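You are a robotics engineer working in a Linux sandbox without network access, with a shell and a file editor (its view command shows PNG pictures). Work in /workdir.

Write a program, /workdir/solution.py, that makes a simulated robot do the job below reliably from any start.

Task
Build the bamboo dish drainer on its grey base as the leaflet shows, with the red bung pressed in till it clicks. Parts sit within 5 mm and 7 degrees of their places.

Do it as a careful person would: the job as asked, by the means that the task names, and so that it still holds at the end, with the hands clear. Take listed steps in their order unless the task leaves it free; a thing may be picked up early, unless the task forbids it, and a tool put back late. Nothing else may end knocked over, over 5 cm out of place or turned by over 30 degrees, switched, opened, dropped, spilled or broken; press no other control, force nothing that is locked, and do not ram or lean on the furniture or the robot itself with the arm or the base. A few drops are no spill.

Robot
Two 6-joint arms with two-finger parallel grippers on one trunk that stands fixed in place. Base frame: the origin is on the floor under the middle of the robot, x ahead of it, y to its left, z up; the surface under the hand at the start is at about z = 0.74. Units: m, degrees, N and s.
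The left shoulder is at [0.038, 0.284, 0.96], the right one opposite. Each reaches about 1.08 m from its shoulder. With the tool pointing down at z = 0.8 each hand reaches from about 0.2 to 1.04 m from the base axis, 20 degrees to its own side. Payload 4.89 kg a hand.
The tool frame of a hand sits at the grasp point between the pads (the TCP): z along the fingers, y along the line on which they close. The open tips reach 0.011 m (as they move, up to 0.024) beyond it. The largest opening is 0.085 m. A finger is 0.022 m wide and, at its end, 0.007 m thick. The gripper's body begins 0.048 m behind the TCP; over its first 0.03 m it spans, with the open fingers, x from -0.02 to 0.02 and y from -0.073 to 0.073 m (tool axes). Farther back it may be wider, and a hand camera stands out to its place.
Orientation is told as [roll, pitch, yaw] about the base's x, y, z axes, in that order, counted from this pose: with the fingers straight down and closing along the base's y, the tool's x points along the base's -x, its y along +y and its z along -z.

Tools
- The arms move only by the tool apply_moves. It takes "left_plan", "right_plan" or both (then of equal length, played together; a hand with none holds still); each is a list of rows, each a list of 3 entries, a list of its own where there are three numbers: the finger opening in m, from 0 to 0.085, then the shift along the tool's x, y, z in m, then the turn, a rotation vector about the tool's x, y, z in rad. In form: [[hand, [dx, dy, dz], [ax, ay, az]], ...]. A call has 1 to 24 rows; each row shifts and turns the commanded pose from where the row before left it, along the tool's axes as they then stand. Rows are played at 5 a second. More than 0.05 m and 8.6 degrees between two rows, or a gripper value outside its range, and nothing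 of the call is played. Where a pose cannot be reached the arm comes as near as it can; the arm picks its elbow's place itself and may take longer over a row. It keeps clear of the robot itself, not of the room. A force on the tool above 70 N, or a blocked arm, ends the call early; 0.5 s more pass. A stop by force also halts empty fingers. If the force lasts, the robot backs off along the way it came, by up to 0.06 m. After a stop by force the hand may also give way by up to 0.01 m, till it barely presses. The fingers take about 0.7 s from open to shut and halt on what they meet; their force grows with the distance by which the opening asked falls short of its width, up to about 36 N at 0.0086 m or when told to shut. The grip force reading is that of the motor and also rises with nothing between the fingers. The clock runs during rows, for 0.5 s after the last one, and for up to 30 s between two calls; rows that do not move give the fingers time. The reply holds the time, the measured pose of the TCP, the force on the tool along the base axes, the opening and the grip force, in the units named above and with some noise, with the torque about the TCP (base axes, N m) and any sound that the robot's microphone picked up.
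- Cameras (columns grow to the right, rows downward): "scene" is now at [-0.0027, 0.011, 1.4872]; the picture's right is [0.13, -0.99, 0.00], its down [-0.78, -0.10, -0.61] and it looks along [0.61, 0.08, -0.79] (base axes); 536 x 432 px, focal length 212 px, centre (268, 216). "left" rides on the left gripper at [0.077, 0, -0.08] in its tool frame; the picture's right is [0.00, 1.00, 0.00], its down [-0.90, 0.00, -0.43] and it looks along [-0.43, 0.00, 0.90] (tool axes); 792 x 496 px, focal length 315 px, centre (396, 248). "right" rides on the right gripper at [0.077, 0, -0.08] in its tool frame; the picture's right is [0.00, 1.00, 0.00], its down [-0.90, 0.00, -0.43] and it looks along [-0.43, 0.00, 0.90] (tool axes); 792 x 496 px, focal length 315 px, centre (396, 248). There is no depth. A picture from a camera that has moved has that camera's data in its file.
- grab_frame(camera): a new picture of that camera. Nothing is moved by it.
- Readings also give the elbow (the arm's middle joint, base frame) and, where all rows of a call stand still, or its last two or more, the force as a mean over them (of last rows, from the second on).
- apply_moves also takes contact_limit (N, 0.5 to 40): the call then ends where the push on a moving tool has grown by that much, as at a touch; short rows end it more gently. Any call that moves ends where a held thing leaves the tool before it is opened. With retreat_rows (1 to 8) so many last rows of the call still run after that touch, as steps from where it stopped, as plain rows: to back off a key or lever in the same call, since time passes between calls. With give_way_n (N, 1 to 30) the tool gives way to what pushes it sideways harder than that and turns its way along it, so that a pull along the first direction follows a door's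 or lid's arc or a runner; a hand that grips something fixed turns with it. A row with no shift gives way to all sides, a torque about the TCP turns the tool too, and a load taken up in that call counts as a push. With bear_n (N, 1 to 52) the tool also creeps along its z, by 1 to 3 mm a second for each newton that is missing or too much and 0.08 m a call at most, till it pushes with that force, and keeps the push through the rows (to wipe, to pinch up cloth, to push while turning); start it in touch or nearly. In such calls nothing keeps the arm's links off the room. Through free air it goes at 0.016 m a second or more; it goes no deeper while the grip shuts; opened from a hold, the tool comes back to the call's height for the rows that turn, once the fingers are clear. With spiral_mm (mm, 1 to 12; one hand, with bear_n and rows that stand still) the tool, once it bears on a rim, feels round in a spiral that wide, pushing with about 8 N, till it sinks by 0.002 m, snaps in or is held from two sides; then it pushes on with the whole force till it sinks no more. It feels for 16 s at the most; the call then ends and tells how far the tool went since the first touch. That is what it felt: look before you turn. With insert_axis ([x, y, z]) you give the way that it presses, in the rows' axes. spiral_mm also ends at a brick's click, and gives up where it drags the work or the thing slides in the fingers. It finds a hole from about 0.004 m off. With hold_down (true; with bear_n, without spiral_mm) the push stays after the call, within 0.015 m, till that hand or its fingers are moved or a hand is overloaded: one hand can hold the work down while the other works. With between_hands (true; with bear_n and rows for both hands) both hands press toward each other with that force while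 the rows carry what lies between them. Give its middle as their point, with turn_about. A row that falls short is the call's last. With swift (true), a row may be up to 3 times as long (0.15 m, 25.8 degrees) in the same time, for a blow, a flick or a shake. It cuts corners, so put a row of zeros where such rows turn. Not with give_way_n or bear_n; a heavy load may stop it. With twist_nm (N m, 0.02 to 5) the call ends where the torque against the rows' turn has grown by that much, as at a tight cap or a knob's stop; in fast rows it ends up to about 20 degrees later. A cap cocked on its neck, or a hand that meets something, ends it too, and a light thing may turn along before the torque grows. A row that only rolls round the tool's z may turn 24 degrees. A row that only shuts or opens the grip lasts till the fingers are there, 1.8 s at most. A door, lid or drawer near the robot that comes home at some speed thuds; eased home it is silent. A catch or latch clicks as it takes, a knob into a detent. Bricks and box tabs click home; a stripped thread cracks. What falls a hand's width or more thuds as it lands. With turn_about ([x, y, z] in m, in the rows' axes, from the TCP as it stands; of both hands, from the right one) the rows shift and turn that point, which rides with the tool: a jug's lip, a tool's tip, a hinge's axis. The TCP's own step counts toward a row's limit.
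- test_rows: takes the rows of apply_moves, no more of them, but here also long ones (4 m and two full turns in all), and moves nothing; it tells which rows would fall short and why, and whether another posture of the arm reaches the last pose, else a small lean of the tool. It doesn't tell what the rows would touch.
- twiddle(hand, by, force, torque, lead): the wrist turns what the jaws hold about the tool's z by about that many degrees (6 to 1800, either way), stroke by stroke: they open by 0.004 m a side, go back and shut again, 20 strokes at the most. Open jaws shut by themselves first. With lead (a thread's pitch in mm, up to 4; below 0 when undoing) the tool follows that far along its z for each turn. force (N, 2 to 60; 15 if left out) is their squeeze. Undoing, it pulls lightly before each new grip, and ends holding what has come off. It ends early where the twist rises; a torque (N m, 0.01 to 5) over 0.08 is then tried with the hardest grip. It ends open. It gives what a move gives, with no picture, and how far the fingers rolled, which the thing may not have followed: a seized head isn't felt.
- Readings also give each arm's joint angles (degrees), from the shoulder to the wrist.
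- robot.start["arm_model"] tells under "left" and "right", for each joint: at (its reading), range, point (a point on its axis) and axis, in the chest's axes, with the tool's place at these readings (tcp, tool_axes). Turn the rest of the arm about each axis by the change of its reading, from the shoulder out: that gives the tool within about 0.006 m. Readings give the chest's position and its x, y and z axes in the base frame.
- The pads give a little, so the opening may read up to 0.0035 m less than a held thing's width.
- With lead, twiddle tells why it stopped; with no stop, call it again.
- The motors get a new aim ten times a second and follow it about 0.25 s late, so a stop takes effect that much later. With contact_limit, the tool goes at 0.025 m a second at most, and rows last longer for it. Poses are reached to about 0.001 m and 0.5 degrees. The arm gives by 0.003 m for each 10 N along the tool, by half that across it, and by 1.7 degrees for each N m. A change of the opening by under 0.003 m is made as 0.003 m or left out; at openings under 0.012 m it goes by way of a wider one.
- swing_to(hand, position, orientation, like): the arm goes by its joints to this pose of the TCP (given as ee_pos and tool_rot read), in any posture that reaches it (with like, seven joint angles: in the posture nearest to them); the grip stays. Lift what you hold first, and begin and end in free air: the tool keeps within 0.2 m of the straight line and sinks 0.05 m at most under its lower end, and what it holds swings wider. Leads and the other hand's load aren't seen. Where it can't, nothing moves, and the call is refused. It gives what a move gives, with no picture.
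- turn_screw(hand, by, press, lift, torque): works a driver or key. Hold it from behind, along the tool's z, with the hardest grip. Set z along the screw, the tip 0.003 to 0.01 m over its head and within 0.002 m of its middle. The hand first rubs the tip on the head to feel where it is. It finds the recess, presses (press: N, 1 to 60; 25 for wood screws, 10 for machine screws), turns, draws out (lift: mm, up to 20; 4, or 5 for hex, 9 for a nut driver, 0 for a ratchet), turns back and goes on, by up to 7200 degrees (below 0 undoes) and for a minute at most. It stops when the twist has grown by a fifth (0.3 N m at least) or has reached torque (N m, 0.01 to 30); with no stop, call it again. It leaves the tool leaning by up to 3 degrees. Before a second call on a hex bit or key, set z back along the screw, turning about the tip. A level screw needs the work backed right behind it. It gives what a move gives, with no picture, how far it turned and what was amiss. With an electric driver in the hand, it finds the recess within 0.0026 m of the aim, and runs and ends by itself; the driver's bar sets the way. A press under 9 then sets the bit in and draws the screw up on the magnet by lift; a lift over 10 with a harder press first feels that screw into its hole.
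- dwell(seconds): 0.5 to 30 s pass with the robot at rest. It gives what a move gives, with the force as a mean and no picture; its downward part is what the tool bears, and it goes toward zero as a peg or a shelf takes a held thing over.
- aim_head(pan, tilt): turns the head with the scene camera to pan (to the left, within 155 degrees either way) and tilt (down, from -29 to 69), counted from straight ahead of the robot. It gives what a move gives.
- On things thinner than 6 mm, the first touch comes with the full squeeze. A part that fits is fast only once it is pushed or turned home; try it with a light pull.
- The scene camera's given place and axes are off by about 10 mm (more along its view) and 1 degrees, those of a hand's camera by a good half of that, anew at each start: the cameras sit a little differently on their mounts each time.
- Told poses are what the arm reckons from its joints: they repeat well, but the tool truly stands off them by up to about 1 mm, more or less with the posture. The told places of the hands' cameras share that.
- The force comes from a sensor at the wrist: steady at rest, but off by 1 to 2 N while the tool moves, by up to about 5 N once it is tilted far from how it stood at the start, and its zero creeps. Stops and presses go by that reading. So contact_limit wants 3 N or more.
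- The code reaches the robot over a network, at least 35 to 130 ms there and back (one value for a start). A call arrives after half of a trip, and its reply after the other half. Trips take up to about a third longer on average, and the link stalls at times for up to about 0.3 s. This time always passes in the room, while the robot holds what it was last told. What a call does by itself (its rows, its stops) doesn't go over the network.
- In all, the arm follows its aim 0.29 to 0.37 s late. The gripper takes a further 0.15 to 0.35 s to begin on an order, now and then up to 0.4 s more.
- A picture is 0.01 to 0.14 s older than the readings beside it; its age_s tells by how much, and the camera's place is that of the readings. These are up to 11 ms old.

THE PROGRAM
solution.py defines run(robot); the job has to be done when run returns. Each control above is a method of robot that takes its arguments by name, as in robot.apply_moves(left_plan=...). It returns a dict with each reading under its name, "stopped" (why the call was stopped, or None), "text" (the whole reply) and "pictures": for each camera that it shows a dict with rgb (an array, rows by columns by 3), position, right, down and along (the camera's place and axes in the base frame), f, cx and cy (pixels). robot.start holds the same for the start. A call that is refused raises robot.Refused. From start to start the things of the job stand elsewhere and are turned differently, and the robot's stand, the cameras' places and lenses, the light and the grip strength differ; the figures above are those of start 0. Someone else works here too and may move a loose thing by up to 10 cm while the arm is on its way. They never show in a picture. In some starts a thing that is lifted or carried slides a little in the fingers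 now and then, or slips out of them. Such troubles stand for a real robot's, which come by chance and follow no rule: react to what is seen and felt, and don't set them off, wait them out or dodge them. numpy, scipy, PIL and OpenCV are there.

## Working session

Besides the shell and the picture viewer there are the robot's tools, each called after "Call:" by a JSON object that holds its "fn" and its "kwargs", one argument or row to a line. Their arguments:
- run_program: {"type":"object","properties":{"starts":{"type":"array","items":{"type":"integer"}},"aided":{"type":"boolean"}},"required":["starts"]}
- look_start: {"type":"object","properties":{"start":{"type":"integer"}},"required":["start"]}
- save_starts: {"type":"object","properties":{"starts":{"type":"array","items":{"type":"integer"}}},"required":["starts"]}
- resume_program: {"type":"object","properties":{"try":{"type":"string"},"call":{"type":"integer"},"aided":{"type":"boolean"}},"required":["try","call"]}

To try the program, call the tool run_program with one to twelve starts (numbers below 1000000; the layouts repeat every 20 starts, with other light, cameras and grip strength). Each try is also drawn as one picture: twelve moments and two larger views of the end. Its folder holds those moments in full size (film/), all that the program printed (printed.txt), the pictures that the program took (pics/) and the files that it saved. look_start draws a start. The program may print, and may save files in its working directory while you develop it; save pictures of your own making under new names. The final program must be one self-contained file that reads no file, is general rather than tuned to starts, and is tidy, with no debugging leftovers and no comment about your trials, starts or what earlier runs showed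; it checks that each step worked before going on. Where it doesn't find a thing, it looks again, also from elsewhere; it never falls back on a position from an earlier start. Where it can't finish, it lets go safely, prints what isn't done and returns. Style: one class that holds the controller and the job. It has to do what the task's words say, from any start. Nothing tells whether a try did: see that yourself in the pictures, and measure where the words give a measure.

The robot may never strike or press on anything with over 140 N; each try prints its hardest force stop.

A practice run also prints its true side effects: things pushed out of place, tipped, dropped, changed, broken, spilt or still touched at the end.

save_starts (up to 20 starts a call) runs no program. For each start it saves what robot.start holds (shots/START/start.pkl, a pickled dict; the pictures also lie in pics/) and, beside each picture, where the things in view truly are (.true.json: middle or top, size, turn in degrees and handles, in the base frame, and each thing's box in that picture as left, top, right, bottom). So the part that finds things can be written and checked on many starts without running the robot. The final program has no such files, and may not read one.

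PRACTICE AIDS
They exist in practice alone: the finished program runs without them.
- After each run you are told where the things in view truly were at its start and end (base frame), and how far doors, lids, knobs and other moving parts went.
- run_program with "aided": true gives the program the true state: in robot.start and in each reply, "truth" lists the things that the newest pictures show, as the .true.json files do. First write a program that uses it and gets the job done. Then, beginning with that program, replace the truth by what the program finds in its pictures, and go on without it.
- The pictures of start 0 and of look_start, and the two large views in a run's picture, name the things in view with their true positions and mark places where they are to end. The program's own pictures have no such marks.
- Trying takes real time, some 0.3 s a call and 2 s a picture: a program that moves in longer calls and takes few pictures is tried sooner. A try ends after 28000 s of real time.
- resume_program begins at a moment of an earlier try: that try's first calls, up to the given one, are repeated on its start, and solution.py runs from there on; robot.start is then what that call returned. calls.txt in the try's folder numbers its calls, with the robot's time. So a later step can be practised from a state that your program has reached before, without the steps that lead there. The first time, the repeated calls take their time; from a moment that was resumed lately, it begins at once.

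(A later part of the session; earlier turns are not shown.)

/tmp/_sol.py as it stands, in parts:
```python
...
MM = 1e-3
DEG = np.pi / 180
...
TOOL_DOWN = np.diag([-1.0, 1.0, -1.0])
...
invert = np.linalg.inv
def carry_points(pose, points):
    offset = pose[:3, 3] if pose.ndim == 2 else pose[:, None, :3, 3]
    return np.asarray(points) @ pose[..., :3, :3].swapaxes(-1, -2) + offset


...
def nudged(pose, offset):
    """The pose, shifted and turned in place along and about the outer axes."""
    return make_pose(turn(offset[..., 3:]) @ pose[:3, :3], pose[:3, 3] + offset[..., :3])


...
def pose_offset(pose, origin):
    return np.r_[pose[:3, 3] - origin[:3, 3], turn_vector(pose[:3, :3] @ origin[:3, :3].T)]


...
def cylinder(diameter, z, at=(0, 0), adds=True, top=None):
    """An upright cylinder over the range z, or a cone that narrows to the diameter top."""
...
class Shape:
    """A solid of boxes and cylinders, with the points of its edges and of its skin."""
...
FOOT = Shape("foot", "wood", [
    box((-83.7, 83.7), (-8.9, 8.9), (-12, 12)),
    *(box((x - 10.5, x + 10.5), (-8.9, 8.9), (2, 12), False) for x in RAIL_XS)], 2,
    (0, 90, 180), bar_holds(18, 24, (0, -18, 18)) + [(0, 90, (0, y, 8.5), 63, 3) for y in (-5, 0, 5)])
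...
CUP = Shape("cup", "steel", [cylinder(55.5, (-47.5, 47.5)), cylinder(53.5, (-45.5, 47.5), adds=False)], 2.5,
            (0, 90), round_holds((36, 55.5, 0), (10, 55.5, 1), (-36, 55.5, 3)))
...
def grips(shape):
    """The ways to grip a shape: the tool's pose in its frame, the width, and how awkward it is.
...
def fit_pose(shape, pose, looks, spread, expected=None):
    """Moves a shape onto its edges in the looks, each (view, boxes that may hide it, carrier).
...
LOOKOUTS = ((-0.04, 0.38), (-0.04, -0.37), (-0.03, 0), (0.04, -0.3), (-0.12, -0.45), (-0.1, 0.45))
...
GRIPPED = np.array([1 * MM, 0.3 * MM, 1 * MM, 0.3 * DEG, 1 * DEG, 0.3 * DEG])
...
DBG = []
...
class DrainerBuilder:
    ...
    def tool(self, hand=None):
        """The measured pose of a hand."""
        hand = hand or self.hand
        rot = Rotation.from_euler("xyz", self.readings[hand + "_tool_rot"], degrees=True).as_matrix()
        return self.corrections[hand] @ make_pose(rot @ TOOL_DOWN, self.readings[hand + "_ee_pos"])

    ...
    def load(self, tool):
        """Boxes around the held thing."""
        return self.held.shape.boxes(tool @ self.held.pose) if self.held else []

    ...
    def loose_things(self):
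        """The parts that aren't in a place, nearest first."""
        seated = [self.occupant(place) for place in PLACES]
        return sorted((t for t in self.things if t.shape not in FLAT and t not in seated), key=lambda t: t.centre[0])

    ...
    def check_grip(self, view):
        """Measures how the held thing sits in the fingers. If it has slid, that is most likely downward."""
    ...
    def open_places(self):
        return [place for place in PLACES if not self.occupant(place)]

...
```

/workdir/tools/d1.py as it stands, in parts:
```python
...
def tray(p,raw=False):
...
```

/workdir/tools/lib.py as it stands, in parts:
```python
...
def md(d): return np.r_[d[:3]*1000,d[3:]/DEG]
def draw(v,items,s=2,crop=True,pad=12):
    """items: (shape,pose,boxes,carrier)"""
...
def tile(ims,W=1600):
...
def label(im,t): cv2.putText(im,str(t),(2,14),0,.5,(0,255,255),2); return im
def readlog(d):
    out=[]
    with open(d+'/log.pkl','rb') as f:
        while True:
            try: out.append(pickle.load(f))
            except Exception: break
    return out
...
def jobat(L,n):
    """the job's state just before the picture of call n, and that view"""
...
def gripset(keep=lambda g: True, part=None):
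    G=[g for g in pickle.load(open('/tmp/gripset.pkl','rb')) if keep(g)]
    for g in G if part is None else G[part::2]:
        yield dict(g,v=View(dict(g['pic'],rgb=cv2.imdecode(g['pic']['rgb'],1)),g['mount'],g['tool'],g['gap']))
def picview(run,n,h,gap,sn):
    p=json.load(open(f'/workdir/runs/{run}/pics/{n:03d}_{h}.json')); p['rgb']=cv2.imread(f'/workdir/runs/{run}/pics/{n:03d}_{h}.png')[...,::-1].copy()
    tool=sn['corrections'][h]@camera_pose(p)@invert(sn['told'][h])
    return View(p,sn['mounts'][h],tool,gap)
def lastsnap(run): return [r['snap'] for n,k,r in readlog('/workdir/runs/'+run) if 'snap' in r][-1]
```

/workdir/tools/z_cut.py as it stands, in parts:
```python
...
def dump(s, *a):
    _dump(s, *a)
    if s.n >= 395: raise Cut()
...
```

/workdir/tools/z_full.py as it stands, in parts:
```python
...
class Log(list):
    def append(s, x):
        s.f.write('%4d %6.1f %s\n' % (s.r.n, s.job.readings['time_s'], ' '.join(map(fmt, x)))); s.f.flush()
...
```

View /workdir/v/a.png

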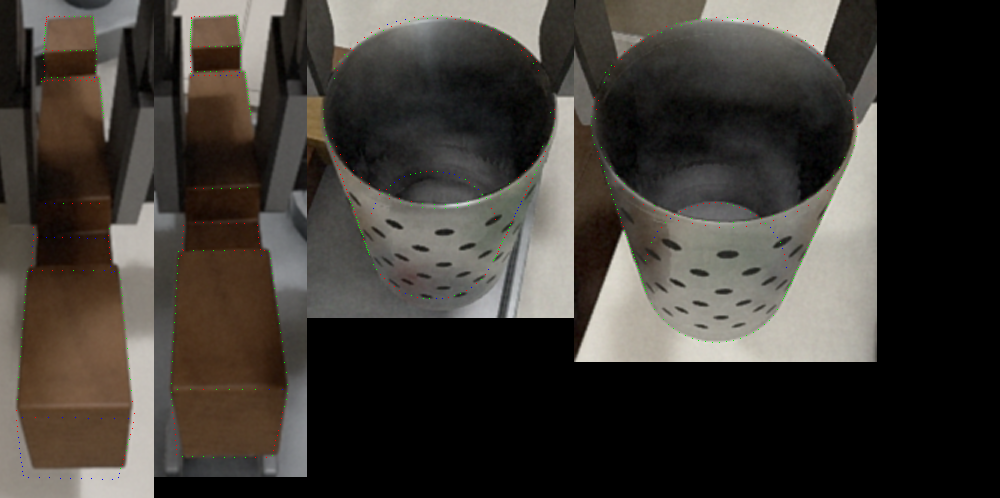

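View /workdir/v/sheet.png

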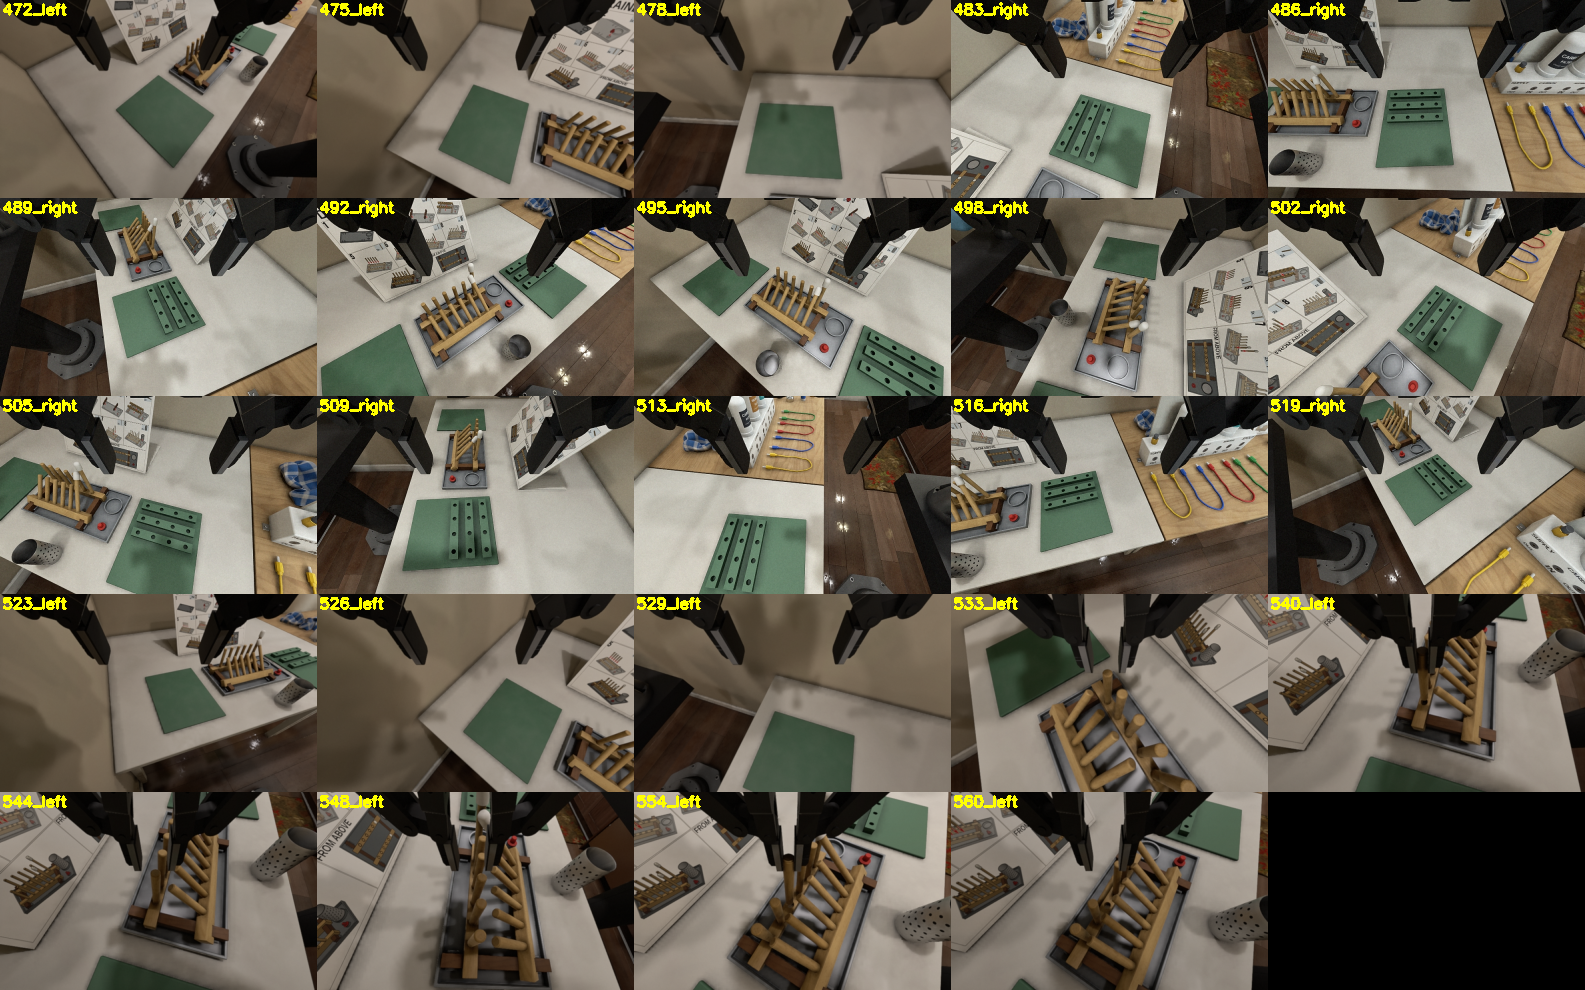

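```bash
cd /workdir; cat > tools/t_5013.py <<'E'
exec(open('/workdir/tools/lib.py').read())
import builtins
L=readlog('/workdir/runs/043_start5013')
job,_=jobat(L,331); sn=L[331][2]['snap']
job.held.grip=[g for g in grips(CUP) if g.cost==0 and abs(g.tool[:3,:3]-TOOL_DOWN).max()<.01][0]
R='042_start5013'
def V(ns,h='right',gap=.0545): return [picview(R,n,h,gap,sn) for n in ns]
def fmt(x):
    if isinstance(x, np.ndarray) and x.shape == (6,): return str(md(x).round(1))
    if isinstance(x, np.ndarray) and x.shape == (4, 4): return str((x[:3, 3]*1000).round()) + str(x[:3, 2])
    if isinstance(x, float): return '%.2f' % x
    return str(x)
def flush(all=False):
    for d in DBG:
        if all or d[0]!='review' or d[2]<0.62 or abs(d[-1][:3]).max()>.002 or abs(d[-1][3:5]).max()>2*DEG: print('   ',' '.join(map(fmt,d)))
    DBG.clear(); print('  open',[p.name for p in job.open_places()],'loose',[(t.shape.name,fmt(t.pose)) for t in job.loose_things()],'leads',len(job.leads)); job.leads=[]
job.use=lambda h: None
def survey(ns,mid,d=.36,h='right',gap=.0545):
    print('survey',ns); job.look_around=lambda m,dist: V(ns,h,gap); job.survey(mid,d); flush()
def grip(n):
    t=time.time(); job.check_grip(V([n])[0]); print('grip',n,fmt(job.held.pose),'%.1fs'%(time.time()-t)); DBG and print('   ',' '.join(map(fmt,DBG.pop())))
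for n in (378,381,384,388,391,394,397,401): grip(n)
survey((404,407,410),job.tray.centre); grip(416)
survey((419,422,425),job.tray.centre); grip(431)
survey((434,438,441),job.tray.centre); grip(446)
survey((449,452,455),job.tray.centre)
job.held=None
survey((462,465,468),np.array([.5,.06,.74]),gap=.085)
B=lambda k: carry_points(job.bench,(*LOOKOUTS[k],0))
survey((472,475,478),B(0),.45,'left',.085)
survey((483,486,489),B(1),.45,gap=.085)
survey((492,495,498),B(2),.45,gap=.085)
survey((502,505,509),B(3),.45,gap=.085)
E
OMP_NUM_THREADS=1 python3 tools/t_5013.py
```

```text
grip 378 [-1.  0. 39.][-0.  0. -1.] 0.2s
    grip cup 0.50 0.39 226 [-0.3  0.1 -6.8  0.1  0.1 -0. ]
grip 381 [-1.  0. 31.][-0.  0. -1.] 0.2s
    grip cup 0.51 0.41 219 [-0.2 -0.1 -7.4  0.   0.1  0. ]
grip 384 [-1.  0. 27.][-0.01  0.   -1.  ] 0.2s
    grip cup 0.52 0.46 226 [ 0.4  0.  -4.5  0.   0.1 -0. ]
grip 388 [-1.  0. 37.][-0. -0. -1.] 0.2s
    grip cup 0.52 0.42 224 [ 0.1  0.  10.2 -0.1 -0.1  0. ]
grip 391 [-1.  0. 27.][-0.01 -0.   -1.  ] 0.2s
    grip cup 0.49 0.37 223 [  0.4  -0.  -10.5  -0.1   0.4   0. ]
grip 394 [-1.  0. 27.][-0.02 -0.   -1.  ] 0.2s
    grip cup 0.50 0.32 226 [ 0.  -0.1  0.2 -0.   0.3  0. ]
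grip 397 [-0. -0. 19.][-0.01 -0.   -1.  ] 0.2s
    grip cup 0.52 0.23 183 [ 0.1 -0.1 -7.6 -0.  -0.3  0. ]
grip 401 [-0. -0. 12.][-0.01 -0.01 -1.  ] 0.3s
    grip cup 0.53 0.47 169 [ 0.  -0.1 -7.6 -0.2 -0.1  0. ]
survey (404, 407, 410)
    review rail 0.54 0.36 390 [ 1.1  0.   0.1  0.1  0.  -0.1]
    review peg 0.66 0.38 124 [ 7.9 -1.1  0.2  4.3  5.8 -0. ]
    review peg 0.30 0.30 141 [-0.2  0.2 -0.  -0.4  0.2  0. ]
    review peg 0.37 0.29 141 [ 0.2  0.8 -0.  -0.7 -0.2 -0. ]
    review post 0.39 0.29 99 [-0.2 -0.3 -0.   0.1 -0.2 -0. ]
    review post 0.41 0.23 190 [ 7.   8.3 -0.3  3.7  1.8 -0. ]
  open ['near peg 3', 'near peg 4', 'near peg 5', 'far post', 'near post', 'cup'] loose [('peg', '[645. 158. 810.][ 0.1  -0.07  0.99]')] leads 5
grip 416 [-0. -0.  3.][-0.01 -0.01 -1.  ] 0.2s
    grip cup 0.50 0.37 151 [ 0.2 -0.1 -8.8 -0.1 -0.1  0. ]
survey (419, 422, 425)
    review foot 0.65 0.52 187 [-2.6 -1.   0.1  0.  -0.1 -0.1]
    review rail 0.27 0.24 698 [ 0.5 -0.2  0.2 -0.1  0.  -0.2]
    review peg 0.87 0.71 82 [ 0.6 -3.  -0.1  2.1 -0.1 -0. ]
    review peg 0.84 0.69 82 [ 0.5 -2.2 -0.   0.6 -0.1 -0. ]
    review peg 0.19 0.19 66 [-0.3  0.1 -0.   0.1 -0.4  0. ]
    review peg 0.28 0.24 142 [-0.2 -0.7 -0.1 -0.1 -1.3  0. ]
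    review peg 0.40 0.34 165 [ 0.5 -1.8  0.1 -0.   0.5 -0. ]
    review peg 0.71 0.30 101 [13.8  1.5  0.2 -4.1  1.1  0.2]
  open ['far peg 5', 'near peg 1', 'near peg 3', 'near peg 4', 'near peg 5', 'far post', 'near post', 'cup'] loose [('peg', '[659. 160. 810.][ 0.12 -0.    0.99]')] leads 5
grip 431 [ 0. -1. -8.][-0.01 -0.01 -1.  ] 0.2s
    grip cup 0.59 0.47 130 [  0.5  -0.3 -11.    0.1  -0.1  -0. ]
survey (434, 438, 441)
    review rail 0.26 0.21 783 [ 0.5 -0.2  0.1 -0.   0.  -0.6]
    review peg 0.36 0.24 165 [ 0.3  0.2 -0.  -0.   0.2 -0. ]
    review peg 0.59 0.22 125 [ 1.1  1.8 -0.3 -4.4  6.2  0.3]
  open ['far peg 5', 'near peg 1', 'near peg 3', 'near peg 4', 'near peg 5', 'far post', 'near post', 'cup'] loose [('peg', '[660. 162. 810.][0.23 0.07 0.97]')] leads 3
grip 446 [  1.  -1. -19.][-0.01 -0.   -1.  ] 0.2s
    grip cup 0.63 0.56 103 [  0.3   0.1 -11.    0.    0.2  -0. ]
survey (449, 452, 455)
    review rail 0.61 0.60 458 [-0.  -1.   0.5 -0.3  0.1  0.3]
    review rail 0.29 0.25 815 [ 0.8 -0.1  0.3 -0.2  0.  -0.3]
    review peg 0.73 0.57 41 [ 0.3 -0.2  0.   2.2 -0.  -0. ]
    review peg 0.55 0.55 42 [ 0.3  0.1  0.   0.1 -0.2  0. ]
    review peg 0.37 0.30 165 [ 0.  -1.6  0.1 -0.1  0.2 -0. ]
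    review peg 0.63 0.40 106 [-0.  -1.   0.   2.6  0.7 -0.5]
  open ['far peg 5', 'near peg 1', 'near peg 3', 'near peg 4', 'near peg 5', 'far post', 'near post', 'cup'] loose [('peg', '[660. 161. 810.][0.24 0.03 0.97]')] leads 3
survey (462, 465, 468)
    review rail 0.32 0.26 1248 [-1.4 -0.4  0.4  0.  -0.1  0.1]
    peg 0.86 190 [727.  95. 811.][0.13 0.01 0.99]
    peg 0.87 235 [668. 128. 800.][0.7  0.01 0.71]
    peg 0.84 148 [727.  62. 799.][ 0.1  -0.03  0.99]
    peg 0.75 264 [663.  96. 796.][0.71 0.01 0.7 ]
    cup 0.91 758 [506.  76. 787.][0. 0. 1.]
  open ['far peg 5', 'near peg 1', 'near peg 3', 'near peg 4', 'near peg 5', 'far post', 'near post', 'cup'] loose [('cup', '[506.  76. 787.][0. 0. 1.]'), ('peg', '[660. 161. 810.][0.24 0.03 0.97]'), ('peg', '[663.  96. 796.][0.71 0.01 0.7 ]'), ('peg', '[668. 128. 800.][0.7  0.01 0.71]'), ('peg', '[727.  95. 811.][0.13 0.01 0.99]'), ('peg', '[727.  62. 799.][ 0.1  -0.03  0.99]')] leads 1
survey (472, 475, 478)
  open ['far peg 5', 'near peg 1', 'near peg 3', 'near peg 4', 'near peg 5', 'far post', 'near post', 'cup'] loose [('cup', '[506.  76. 787.][0. 0. 1.]'), ('peg', '[660. 161. 810.][0.24 0.03 0.97]'), ('peg', '[663.  96. 796.][0.71 0.01 0.7 ]'), ('peg', '[668. 128. 800.][0.7  0.01 0.71]'), ('peg', '[727.  95. 811.][0.13 0.01 0.99]'), ('peg', '[727.  62. 799.][ 0.1  -0.03  0.99]')] leads 0
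survey (483, 486, 489)
  open ['far peg 5', 'near peg 1', 'near peg 3', 'near peg 4', 'near peg 5', 'far post', 'near post', 'cup'] loose [('cup', '[506.  76. 787.][0. 0. 1.]'), ('peg', '[660. 161. 810.][0.24 0.03 0.97]'), ('peg', '[663.  96. 796.][0.71 0.01 0.7 ]'), ('peg', '[668. 128. 800.][0.7  0.01 0.71]'), ('peg', '[727.  95. 811.][0.13 0.01 0.99]'), ('peg', '[727.  62. 799.][ 0.1  -0.03  0.99]')] leads 0
survey (492, 495, 498)
    review rail 0.32 0.28 929 [ 0.7 -0.2  0.3 -0.  -0.   0.1]
    review peg 0.91 0.67 206 [ 4.1  1.2  0.2 -1.7  6.1  0.1]
    review peg 0.57 0.35 212 [ 1.6  0.5 -0.1 -0.7 -1.7 -0. ]
    review peg 0.51 0.34 213 [ 1.3 -1.  -0.1 -2.9 -1.1 -0. ]
    review peg 0.99 0.96 214 [ 4.9 -0.6  0.2 -0.1  6.9 -0. ]
    review peg 0.43 0.31 246 [-0.  -0.  -0.   0.1  1.1 -0. ]
    review peg 0.46 0.32 268 [ 0.5  0.4 -0.  -0.5  1.7  0.1]
    peg 0.94 252 [668. 160. 801.][0.72 0.02 0.69]
    post 0.94 330 [683.  68. 822.][0.66 0.06 0.74]
  open ['far peg 1', 'far peg 4', 'far peg 5', 'near peg 1', 'near peg 3', 'near peg 4', 'near peg 5', 'far post', 'near post', 'cup'] loose [('cup', '[506.  76. 787.][-0.  0.  1.]'), ('peg', '[663.  96. 796.][0.72 0.02 0.69]'), ('peg', '[668. 160. 801.][0.72 0.02 0.69]'), ('peg', '[668. 128. 801.][0.72 0.01 0.7 ]'), ('post', '[683.  68. 822.][0.66 0.06 0.74]'), ('peg', '[727. 127. 810.][0.12 0.   0.99]'), ('peg', '[727.  95. 810.][0.12 0.   0.99]'), ('peg', '[727.  62. 799.][ 0.12 -0.03  0.99]'), ('peg', '[728. 223. 810.][ 0.11 -0.    0.99]')] leads 2
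survey (502, 505, 509)
  open ['far peg 1', 'far peg 4', 'far peg 5', 'near peg 1', 'near peg 3', 'near peg 4', 'near peg 5', 'far post', 'near post', 'cup'] loose [('cup', '[506.  76. 787.][-0.  0.  1.]'), ('peg', '[663.  96. 796.][0.72 0.02 0.69]'), ('peg', '[668. 160. 801.][0.72 0.02 0.69]'), ('peg', '[668. 128. 801.][0.72 0.01 0.7 ]'), ('post', '[683.  68. 822.][0.66 0.06 0.74]'), ('peg', '[727. 127. 810.][0.12 0.   0.99]'), ('peg', '[727.  95. 810.][0.12 0.   0.99]'), ('peg', '[727.  62. 799.][ 0.12 -0.03  0.99]'), ('peg', '[728. 223. 810.][ 0.11 -0.    0.99]')] leads 0
```

```bash
cd /workdir; ls -la /tmp/gripset.pkl; grep -l gripset tools/*.py; cat src/g_work.py | sed -n 1,60p; sed -n 20,60p src/e_job.py; for f in $(grep -l "gripset.pkl','wb" tools/*.py); do echo $f; cat $f; done; ls runs/*/log.pkl | wc -l; df -h /workdir | tail -1
```

```text
-rw-r--r-- 1 agent agent 413285666 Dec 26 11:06 /tmp/gripset.pkl
tools/gripset.py
tools/lib.py

    # ------------------------------------------------------------ picking and placing

    def above(self, tool, thing):
        """The tool's pose, drawn back till the fingers are clear of the thing."""
        rise = thing.points()[:, 2].max() - tool[2, 3] + 0.04
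        return shifted(tool, np.clip(rise, 0.03, 0.12) * way_out(tool))

    def pick(self, plan):
        thing, grip = plan.thing, plan.grip
        self.use(plan.hand)
        self.openings[self.hand] = plan.openings[0]
        self.travel(self.above(thing.pose @ plan.twin @ grip.tool, thing))
        self.review([self.look()], [thing])
        if thing not in self.things:
            raise Mishap(f"the {thing.shape.name} is no longer where it was")
        tool = thing.pose @ plan.twin @ grip.tool
        self.glide([self.above(tool, thing), tool], contact_limit=6)
        self.set_opening(0)
        if not -3.5 * MM < self.gap - grip.width < 2.5 * MM:
            self.leads.append(thing.centre)
            self.set_opening(plan.openings[0])
            raise Mishap(f"the fingers have missed the {thing.shape.name}")
        self.things.remove(thing)
        miss = carry_points(invert(self.tool()), tool[:3, 3]) * (1, 0, 1)
        self.held, thing.grip, thing.pose = thing, grip, shifted(invert(grip.tool), miss)
        self.glide([shifted(self.aim, 0.02 * EZ)], contact_limit=15)

    def check_grip(self, view):
        """Measures how the held thing sits in the fingers. If it has slid, that is most likely downward."""
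        held, looks = self.held, [(view, view.hand_boxes, view.tool)]
        down = -way_out(view.tool) @ view.tool[:3, :3]
        fits = {slide: fit_pose(held.shape, shifted(held.pose, slide * down), looks, GRIPPED) for slide in SLIDES}
        fit = fits[max(fits, key=lambda slide: fits[slide].proof - 2 * fits[slide].strain - 3 * (slide != 0))]
        if fit.share < 0.8:
            swung = seek_pose(held.shape, held.pose, looks, SWUNG, 6000)
            fit = swung if swung.share > fit.share + 0.15 else fit
        DBG.append(("grip", held.shape.name, fit.share, fit.support, fit.count, pose_offset(fit.pose, held.pose)))
        if fit.share > 0.4:
            held.pose = fit.pose

    def tool_for(self, goal):
        """The pose of the tool, near its present one, that puts the held thing at the goal."""
        return self.held.shape.aligned(goal, self.aim @ self.held.pose) @ invert(self.held.pose)

    def press(self, seated, force, way=(), beyond=4 * MM):
        """Follows the way, then pushes straight down with about that force at most.

        Returns how far the tool stays above the pose seated.
        """
        start = way[-1] if way else self.aim
        drop = start[2, 3] - seated[2, 3] + beyond
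        stroke = [shifted(start, -share ** 1.5 * drop * EZ) for share in np.arange(1, 13) / 12]
        self.move([*way, *stroke], contact_limit=force)
        DBG.append(("press", force, pose_offset(self.tool(), seated), self.readings[self.hand + "_force"], self.readings.get("heard", ""), self.readings["stopped"]))
        return self.tool()[2, 3] - seated[2, 3]

    def tap_in(self, place, chances, doubt):
        """Presses the held part down where the way in is likeliest; tells whether it came to bear at home.

# Planning: the gaps between a part and the open fingers, and the way over which a part is dragged.
MARGINS = (7 * MM, 4 * MM, 2.5 * MM)
STROKE = np.linspace(0, 0.02, 5)

# Setting in: how far above and below its reckoned seat a part may come to bear, the heights to measure
# from, the offsets to try, and how likely a try at one offset finds a hole at another.
HOME, LEEWAY = 2.2 * MM, 7 * MM
HOVERS = (0.022, 0.045, 0.014, 0.03, 0.022, 0.045, 0.014, 0.03)
OFFSETS = np.mgrid[-3:3:25j, -3:3:25j, 0:1].reshape(3, -1).T * MM
CATCH = np.exp(-np.square(OFFSETS - OFFSETS[:, None]).sum(2) / (0.9 * MM) ** 2)
DBG = []


class Mishap(Exception):
    """A step did not work; the text tells what was noticed."""


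class NoWay(Mishap):
    """The hand can't get to its aim, and hasn't set out."""


class Thing:
    def __init__(self, shape, pose):
        self.shape, self.pose = shape, pose

    @property
    def centre(self):
        return self.pose[:3, 3]

    def points(self, spacing=0.005):
        return carry_points(self.pose, self.shape.skin(spacing))

    def bears(self, points):
        """Whether it is a flat thing that lies under the points."""
        return self.shape in FLAT and (abs(carry_points(invert(self.pose), points)) < self.shape.high)[..., :2].all(-1)


class DrainerBuilder:
    """Moves one hand at a time, and keeps track of where everything on the bench is.

    The pose of the held thing is in the tool's frame. leads are spots where something was amiss.
tools/gripset.py
exec(open('/workdir/tools/lib.py').read())
out=[]
for d in sorted(glob.glob('runs/01[0-9]_start*')):
    L=readlog(d); last=None
    lines=[l.split() for l in open(d+'/dbg.txt')]
    prev=None
    for l in lines:
        if l[2]=='plan': prev='first'
        if l[2]=='grip':
            n=int(l[0]); rep=L[n][2]
            if 'snap' not in rep or not rep['snap']['held']: continue
            job,v=jobat(L,n)
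            out.append(dict(run=d[5:].replace('_start','s'),n=n,first=prev=='first',shape=job.held.shape.name,pose=job.held.pose,pic=rep['pictures'][job.hand],mount=v.mount,hand=v.hand,tool=v.tool,gap=v.gap)); prev=None
pickle.dump(out,open('/tmp/gripset.pkl','wb')); print(len(out), collections.Counter((o['shape'],o['first']) for o in out))
138
/dev/vda        252G   15G   67G  19% /
```

```bash
cd /workdir; cat > /tmp/b.py <<'E'
import glob,re,collections,numpy as np
D=collections.defaultdict(list); big=[]
for f in sorted(glob.glob('/workdir/runs/0[2-4][0-9]_start*/dbg.txt')):
    for l in open(f):
        w=l.replace('[',' ').replace(']',' ').split()
        if len(w)>12 and w[2]=='grip':
            try: sh,su,n=float(w[4]),float(w[5]),int(w[6]); o=np.array(w[7:13],float)
            except Exception: continue
            D[w[3]].append((sh,su,n))
            if abs(o[:3]).max()>3 or abs(o[3:]).max()>3 or sh<0.55: big.append((f.split('/')[3],w[0],w[3],sh,su,n,o.round(1).tolist()))
for k,v in D.items():
    v=np.array(v); print(k,len(v),'share',np.percentile(v[:,0],[0,1,5,25,50,95]).round(2),'support',np.percentile(v[:,1],[0,1,5,25,50]).round(2),'n',np.percentile(v[:,2],[0,5,50,100]))
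print(len(big))
for b in big: print(*b)
E
python3 /tmp/b.py | cut -c1-130
```

```text
bung 107 share [0.5  0.58 0.62 0.74 0.81 0.94] support [0.32 0.37 0.49 0.68 0.78] n [ 63.  65.  73. 172.]
foot 220 share [0.72 0.81 0.86 0.91 0.94 0.98] support [0.16 0.28 0.56 0.65 0.79] n [171.   177.95 203.   318.  ]
rail 158 share [0.88 0.89 0.91 0.96 0.98 1.  ] support [0.18 0.18 0.23 0.74 0.9 ] n [154.   162.85 273.5  432.  ]
peg 582 share [0.61 0.67 0.74 0.8  0.83 0.93] support [0.13 0.22 0.38 0.67 0.73] n [65. 67. 70. 83.]
post 115 share [0.82 0.82 0.84 0.87 0.89 0.96] support [0.62 0.68 0.7  0.75 0.77] n [120. 120. 120. 122.]
cup 57 share [0.62 0.62 0.63 0.7  0.72 0.79] support [0.42 0.43 0.45 0.49 0.53] n [220.  222.6 239.  253. ]
17
021_start312 59 bung 0.97 0.94 172 [-1.2, -0.0, 3.2, 0.0, -0.2, -0.0]
025_start400 74 bung 0.5 0.38 86 [-0.4, 0.1, 1.9, 0.0, -0.2, -0.0]
025_start401 55 bung 0.72 0.66 135 [-1.6, 0.1, 2.7, -0.0, -7.0, -0.0]
025_start403 75 foot 0.98 0.97 213 [-0.2, 0.0, 4.9, 0.0, 0.1, 0.1]
025_start404 87 rail 0.98 0.93 299 [-1.0, 0.0, 5.4, 0.0, -0.6, 0.0]
028_start400 159 foot 0.95 0.84 260 [-0.2, 0.0, 0.0, 0.0, -3.2, -0.2]
028_start400 242 foot 0.93 0.86 207 [-0.4, -0.2, 4.0, 0.1, -1.0, 0.2]
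030_start404 274 foot 0.85 0.64 318 [-0.8, -0.0, 1.7, 0.0, -6.0, 0.1]
031_start510 108 rail 0.99 0.97 277 [-0.1, 0.0, 3.3, 0.0, -0.1, 0.2]
031_start511 63 bung 0.83 0.81 70 [0.3, -0.0, 0.6, 0.0, 4.6, -0.0]
040_start1002 50 bung 0.86 0.82 80 [0.3, -0.0, 3.2, -0.0, 0.3, 0.0]
040_start3048 129 foot 0.85 0.43 234 [-0.2, -0.0, -0.3, -0.0, -3.2, -0.1]
040_start3048 135 foot 0.91 0.73 238 [-0.1, -0.0, -0.2, 0.0, -3.2, -0.0]
040_start3065 278 cup 0.75 0.66 220 [-0.6, -0.2, 4.5, 0.1, 0.7, -0.0]
040_start3112 71 bung 0.61 0.32 152 [-2.0, -0.1, 1.9, -0.0, 4.4, 0.0]
041_start3006 93 rail 0.99 0.95 282 [-0.6, 0.0, 4.6, 0.0, -0.2, 0.1]
041_start3099 93 rail 1.0 0.98 287 [-0.5, 0.0, 4.1, 0.0, -0.3, -0.0]
```

```bash
cd /workdir; cat > tools/gripset2.py <<'E'
exec(open('/workdir/tools/lib.py').read())
out=[]; rng=np.random.default_rng(1)
for d in sorted(glob.glob('runs/0[2-4][0-9]_start*')):
    if not os.path.exists(d+'/dbg.txt'): continue
    L=readlog(d); prev=None
    for l in open(d+'/dbg.txt'):
        l=l.replace('[',' ').replace(']',' ').split()
        if len(l)<3: continue
        if l[2]=='plan': prev='first'
        if l[2]=='grip' and prev=='first':
            prev=None
            n=int(l[0]); rep=L[n][2]
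            if 'snap' not in rep or not rep['snap']['held']: continue
            if rng.random()>dict(peg=.12,post=.3,foot=.3,rail=.3).get(l[3],1): continue
            job,v=jobat(L,n); off=np.array(l[7:13],float)*np.repeat([MM,DEG],3)
            out.append(dict(run=d[5:].replace('_start','s'),n=n,shape=job.held.shape.name,pose=job.held.pose,true=nudged(job.held.pose,off),share=float(l[4]),pic=rep['pictures'][job.hand],mount=v.mount,hand=v.hand,tool=v.tool,gap=v.gap))
for run,dev,h,shape,gap,ns in (('042_start5011','043_start5011','left',FOOT,.017,(134,136,140,143,146,150)),('042_start5013','043_start5013','right',CUP,.0545,(378,381,384,388,391,394,397,401,404,407,416,419,431,446))):
    sn=lastsnap(dev); g=[g for g in grips(shape) if g.cost==0 and abs(g.tool[:3,:3]-TOOL_DOWN).max()<.01][0]
    for n in ns:
        v=picview(run,n,h,gap,sn); p=json.load(open(f'/workdir/runs/{run}/pics/{n:03d}_{h}.json')); p['rgb']=cv2.imencode('.png',cv2.imread(f'/workdir/runs/{run}/pics/{n:03d}_{h}.png')[...,::-1])[1]
        out.append(dict(run=run,n=n,shape=shape.name,pose=invert(g.tool),true=None,share=0,pic=p,mount=v.mount,hand=h,tool=v.tool,gap=gap))
pickle.dump(out,open('/tmp/gripset.pkl','wb')); print(len(out), collections.Counter(o['shape'] for o in out))
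E
OMP_NUM_THREADS=1 python3 tools/gripset2.py
cat > /tmp/a.py <<'E'
exec(open('/workdir/tools/lib.py').read())
ims=[]
for k,g in enumerate(gripset(lambda g:g['shape']=='cup' and g['true'] is not None)):
    if k%5==0: v=g['v']; ims.append(label(draw(v,[(CUP,g['true'],v.hand_boxes,v.tool)],2),g['share']))
cv2.imwrite('/workdir/v/a.png',tile(ims[:12],1600))
E
python3 /tmp/a.py
```

```text
370 Counter({'bung': 93, 'foot': 75, 'cup': 71, 'peg': 59, 'post': 38, 'rail': 34})
```

View /workdir/v/a.png

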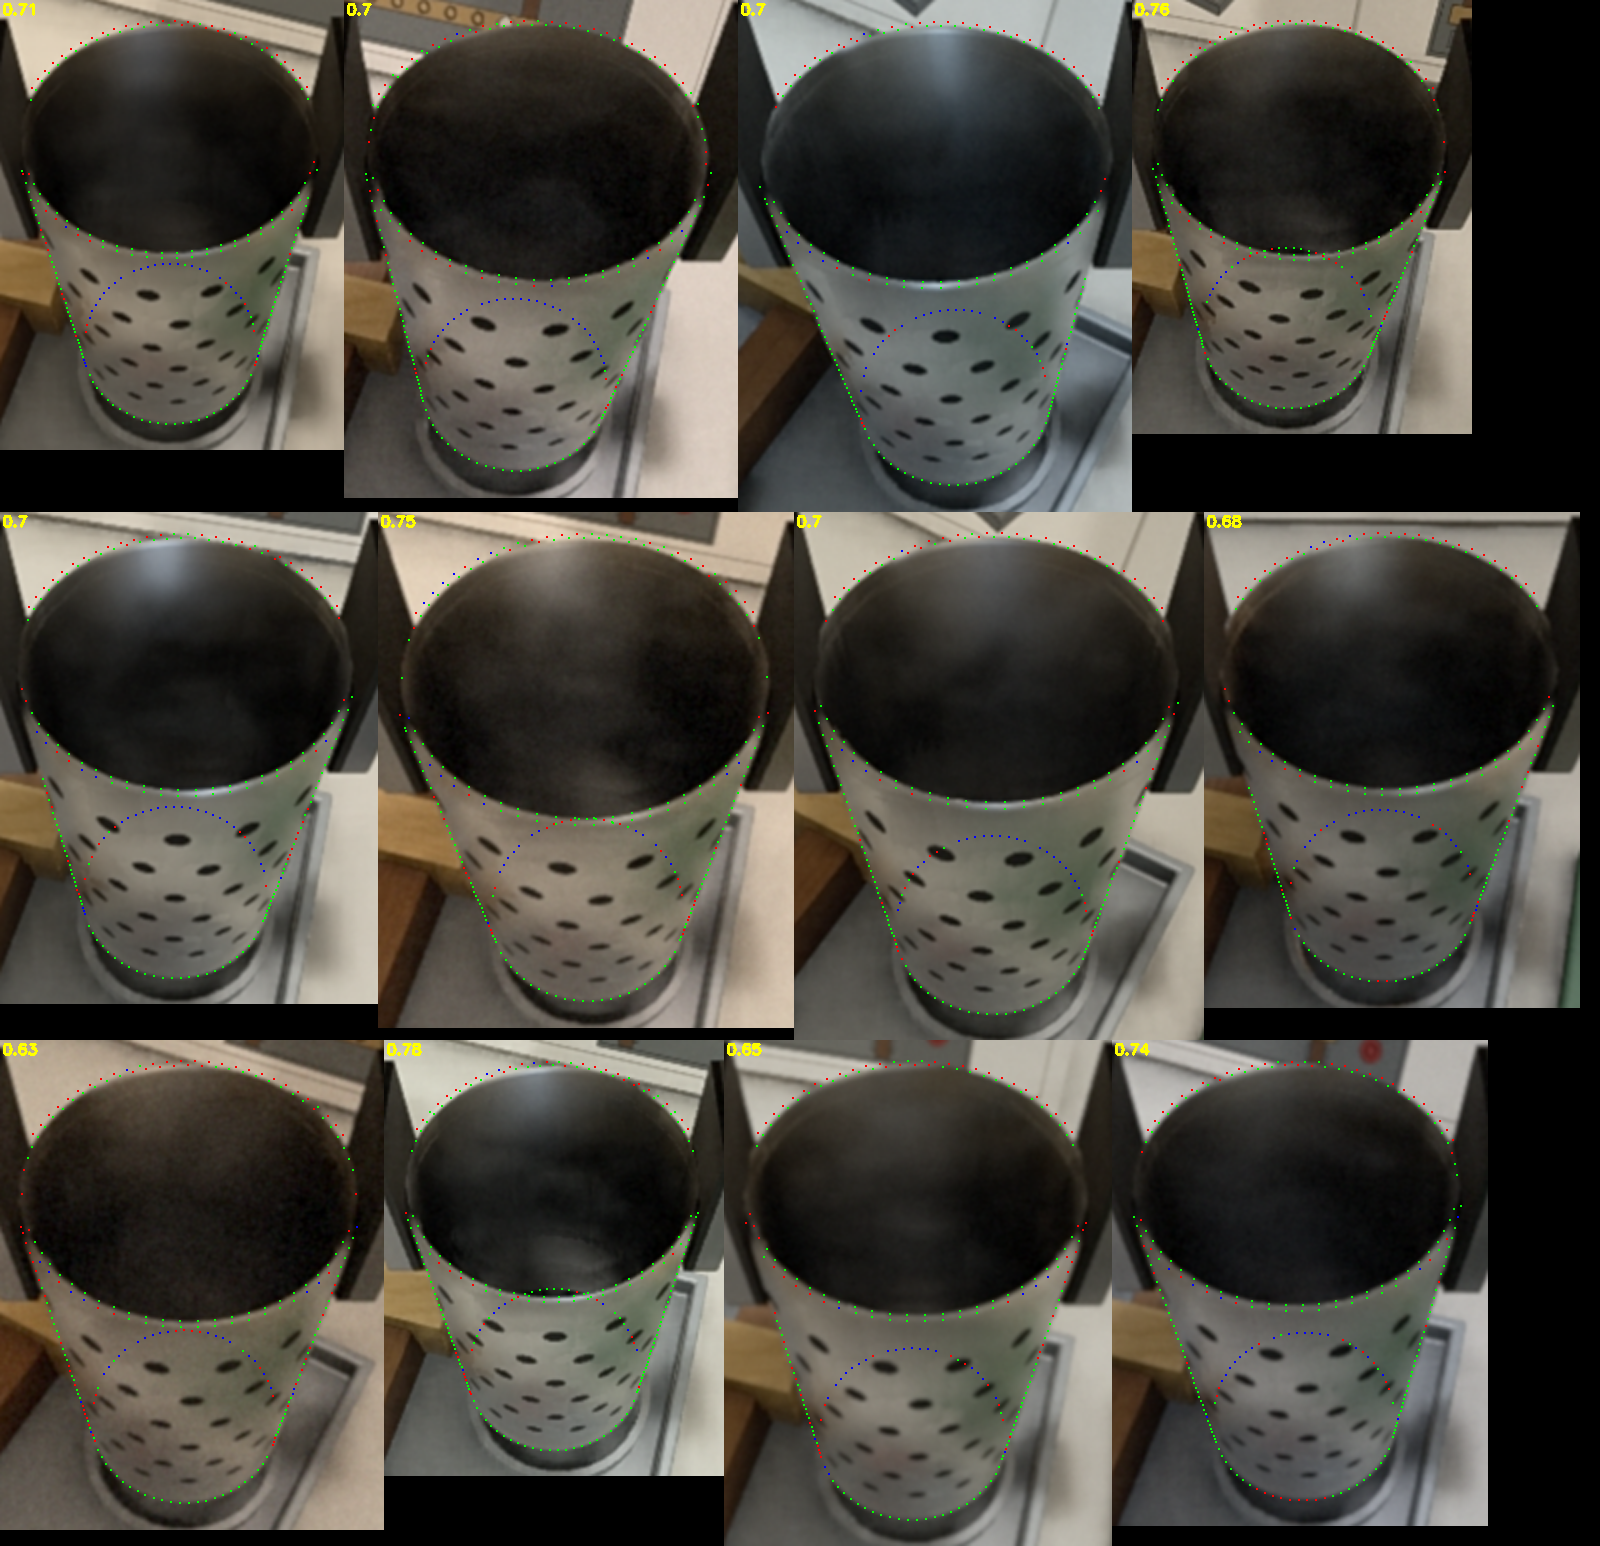

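```bash
cd /workdir; cp -r src finals/src_042; cat > /tmp/a.py <<'E'
exec(open('/workdir/tools/lib.py').read())
G=list(gripset(lambda g:g['shape']=='cup' and g['true'] is not None))[::2]
def variant(bevel,outer=55.5,inner=53.5,top=47.5,valley=False):
    s=Shape("cup", "steel", [cylinder(outer, (-47.5, top)), cylinder(inner, (-45.5, top), adds=False)], 2.5,(0, 90), CUP.holds,bevel=bevel)
    if not valley: s.edges=tuple(e[s.edges[3]] for e in s.edges)
    return s
ims=[]
for name,s in dict(old=variant(0,valley=True),a=variant(0),b=variant(.01),c=variant(.3),d=variant(.5),e=variant(.8),f=variant(.01,inner=54.5),g=variant(.01,top=46.5),h=variant(.01,top=47,inner=52.5)).items():
    R=[]
    for g in G:
        v=g['v']; f=fit_pose(s,g['true'],[(v,v.hand_boxes,v.tool)],GRIPPED*3)
        f=fit_pose(s,f.pose,[(v,v.hand_boxes,v.tool)],GRIPPED*3)
        R.append(np.r_[f.share,f.support,f.count,md(pose_offset(f.pose,g['pose']))])
    R=np.array(R); print(name,'min %.2f'%R[:,0].min(),np.median(R,0),R[:,3:].std(0))
    ims.append(label(draw(v,[(s,f.pose,v.hand_boxes,v.tool)],2),name))
cv2.imwrite('/workdir/v/a.png',tile(ims[1:5],1600))
E
OMP_NUM_THREADS=1 python3 /tmp/a.py; grep -h -A3 "grip cup" runs/04[01]*/dbg.txt | grep "press 7" | tr -d '[]' | awk '{print $5,$6,$7}' | tr '\n' ';'
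```

```text
old min 0.63 [  0.72   0.54 239.    -0.06  -0.     0.18   0.06  -0.16  -0.  ] [0.29 0.14 0.51 0.23 0.17 0.01]
a min 0.69 [  0.8    0.55 210.    -0.06  -0.01   0.19   0.07  -0.15  -0.  ] [0.29 0.14 0.51 0.23 0.17 0.01]
b min 0.73 [  0.88   0.74 157.    -0.27  -0.01   1.09   0.06   0.04  -0.  ] [0.31 0.16 0.54 0.23 0.18 0.01]
c min 0.73 [  0.89   0.76 157.    -0.26   0.     0.92   0.06   0.11  -0.  ] [0.3  0.15 0.5  0.24 0.16 0.01]
d min 0.73 [  0.9    0.77 157.    -0.22   0.01   0.72   0.05   0.16  -0.  ] [0.3  0.15 0.5  0.24 0.16 0.01]
e min 0.75 [  0.9    0.79 157.    -0.18   0.     0.44   0.04   0.23  -0.  ] [0.3  0.15 0.5  0.24 0.16 0.01]
f min 0.70 [  0.77   0.59 158.    -0.67  -0.07   1.47   0.1    0.45  -0.  ] [0.33 0.17 0.57 0.24 0.19 0.01]
g min 0.74 [  0.89   0.79 157.    -0.19   0.01   0.1    0.05   0.13  -0.  ] [0.3  0.15 0.5  0.24 0.16 0.01]
h min 0.83 [  0.9    0.82 157.     0.01  -0.02   0.45   0.03  -0.31  -0.  ] [0.29 0.14 0.5  0.24 0.17 0.01]
0.43 -0.03 -0.67;-0.23 0.42 1.09;0.23 -0.55 0.58;0.3 -0.5 1.12;0.66 -0.26 0.3;0.06 -0.23 1.;0.58 -0.08 -0.61;-0.02 -0.05 0.58;0.22 -0.16 -0.84;0.38 -0.09 0.43;-0.03 -0.17 0.56;-0.19 -0.58 0.62;0.13 -0.86 0.55;-0. -0.27 0.33;-0.14 0.03 0.76;0.82 -0.16 0.76;0.47 0.45 -0.13;0.09 -0.25 0.7;-0.52 0.34 0.13;0.47 0.05 0.21;-0.08 0.42 0.42;0.35 -0.36 0.36;-0.03 -0.21 0.61;0.17 0.04 0.38;
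```

View /workdir/v/a.png

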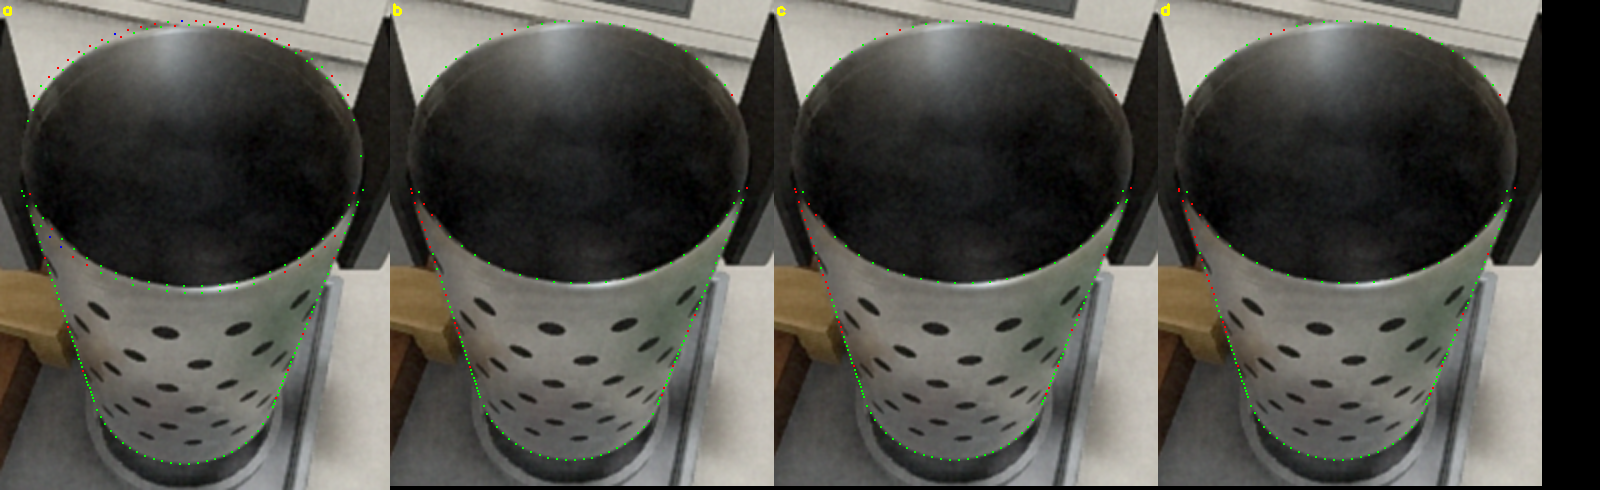

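```bash
cd /workdir; grep -H " cup [0-9]" runs/0[2-4]*/dbg.txt | grep -v "review\|grip" | tr -d '[]' | awk '{z=$NF; if (z<0.97) print}' | cut -c1-140; grep -H "STAGE cup" runs/*/dbg.txt | cut -c1-170; cat tools/t_disc.py; ls tools
```

```text
runs/020_start317/dbg.txt:  29   89.4 cup 0.86 769  547.04 -261.81  792.58-0.29  0.    0.96
runs/025_start417/dbg.txt:  29   89.4 cup 0.77 767  547.16 -261.25  791.65-0.3   0.    0.95
runs/027_start417/dbg.txt:  41   92.4 cup 0.77 763  546.97 -261.28  792.69-0.29 -0.    0.96
runs/031_start513/dbg.txt:  41   91.4 cup 0.75 760  493.43 -324.67  791.85-0.27 -0.01  0.96
runs/031_start517/dbg.txt:  41   87.4 cup 0.83 767  547.3  -262.14  793.44-0.29 -0.    0.96
runs/041_start3017/dbg.txt:  41   93.9 cup 0.79 764  547.4  -261.3   792.16-0.29  0.    0.96
runs/043_start5013/dbg.txt:  41   90.8 cup 0.77 775  493.42 -324.27  792.23-0.28 -0.02  0.96
# offline calibration and discovery on logged first surveys: t_disc.py part seeds runs...
exec(open('/workdir/tools/lib.py').read())
def truth(k):
    T=json.load(open(glob.glob(f'shots/{k%20}/pics/*scene.true.json')[0])); return T if isinstance(T,list) else T.get('things',T)
GAIN=float(os.environ.get('GAIN',0))
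if GAIN:
    _init=View.__init__
    def init(s,p,*a):
        w=np.percentile(p['rgb'][...,1],80)
        _init(s,dict(p,rgb=np.clip(p['rgb']*(GAIN/w),0,255).round()),*a)
    View.__init__=init
runs=sorted(sum((glob.glob('runs/%s*'%r) for r in sys.argv[3:]),[]))
for d in runs[int(sys.argv[1])::2]:
    L=readlog(d); P=[n for n in range(len(L)) if L[n][0]=="grab_frame" and L[n][1]["camera"]!="scene"]; k=int(d.split('start')[1])
    if len(P)<12 or 'snap' not in L[P[6]][2]: continue
    for seed in range(int(sys.argv[2])):
        RANDOM=np.random.default_rng(seed); DBG.clear(); t=time.time()
        job=jobat(L,P[0])[0]; job.use=lambda h:None; pics=iter(P)
        def look_around(*a):
            out=[]
            for _ in range(3):
                v=jobat(L,next(pics))[1]; c=jobat(L,P[0])[0]
                out.append(v); v.mount=job.mounts[v.hand]
                sn=[L[n][2]['snap'] for n in P][look_around.n]; look_around.n+=1
                fix=job.corrections[v.hand]@invert(sn.get('corrections',{v.hand:np.eye(4)})[v.hand])
                v.tool=fix@v.tool; v.hand_boxes=[(fix@p,h) for p,h in v.hand_boxes]
            return out
        look_around.n=0; job.look_around=look_around
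        try: job.calibrate_arms()
        except Mishap as e: print(d,e); continue
        for y in (.38,-.37): job.survey(carry_points(job.bench,(-.04,y,0)))
        E=[]; X=[x for x in DBG if x[0] in SHAPES]; C=[x for x in DBG if x[0]=='cal']
        for T in truth(k):
            c=[np.array(x.centre-T['centre'])*1000 for x in job.things if x.shape.name in T['name'].split()[-1]]
            E.append(min(c,key=np.linalg.norm) if c else np.ones(3)*99)
        print(d[5:].replace('_start','s'),round(time.time()-t),'cal',[round(100*min(c[3:])) for c in C],((C[1][2]-C[0][2])[:3,3]*1000).round(1),{s.name: job.missing(s) for s in STOCK if job.missing(s)},'err',abs(np.array(E)).max(0).round(1),' '.join('%s%.0f'%(n[:3],100*min(s for m,s,*c in X if m==n)) for n in sorted({x[0] for x in X})),'up',[round(float(t.pose[2,2]),1) for t in job.things if t.shape in(FOOT,RAIL,CUP,BUNG) and t.pose[2,2]<.97],flush=True)
a_core_old.py
ba.py
ba2.py
base.py
calls.py
cams.py
d1.py
d2.py
dbg.sh
dims.py
ed.py
ends.py
exp1.py
final.sh
good_010.py
good_011.py
gripset.py
gripset2.py
lean.py
lib.py
lights.py
m1.py
m2.py
m3.py
m4.py
meas.py
mk.sh
ov.py
ovs.py
pk2png.py
pp.py
rank.py
rv.py
sheet.py
summ.py
t_1002.py
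t_5013.py
t_arm.py
t_cal.py
t_cal2.py
t_disc.py
t_flip.py
t_flush.py
t_grey.py
t_heights.py
t_lying.py
t_plan.py
t_rise.py
t_room.py
t_seated.py
t_survey.py
t_traywide.py
t_wood.py
z_cut.py
z_dev.py
z_flip.py
z_flush.py
z_full.py
z_reach.py
z_run.py
z_sab.py
z_stop.py
z_survey.py
zoom.py
```

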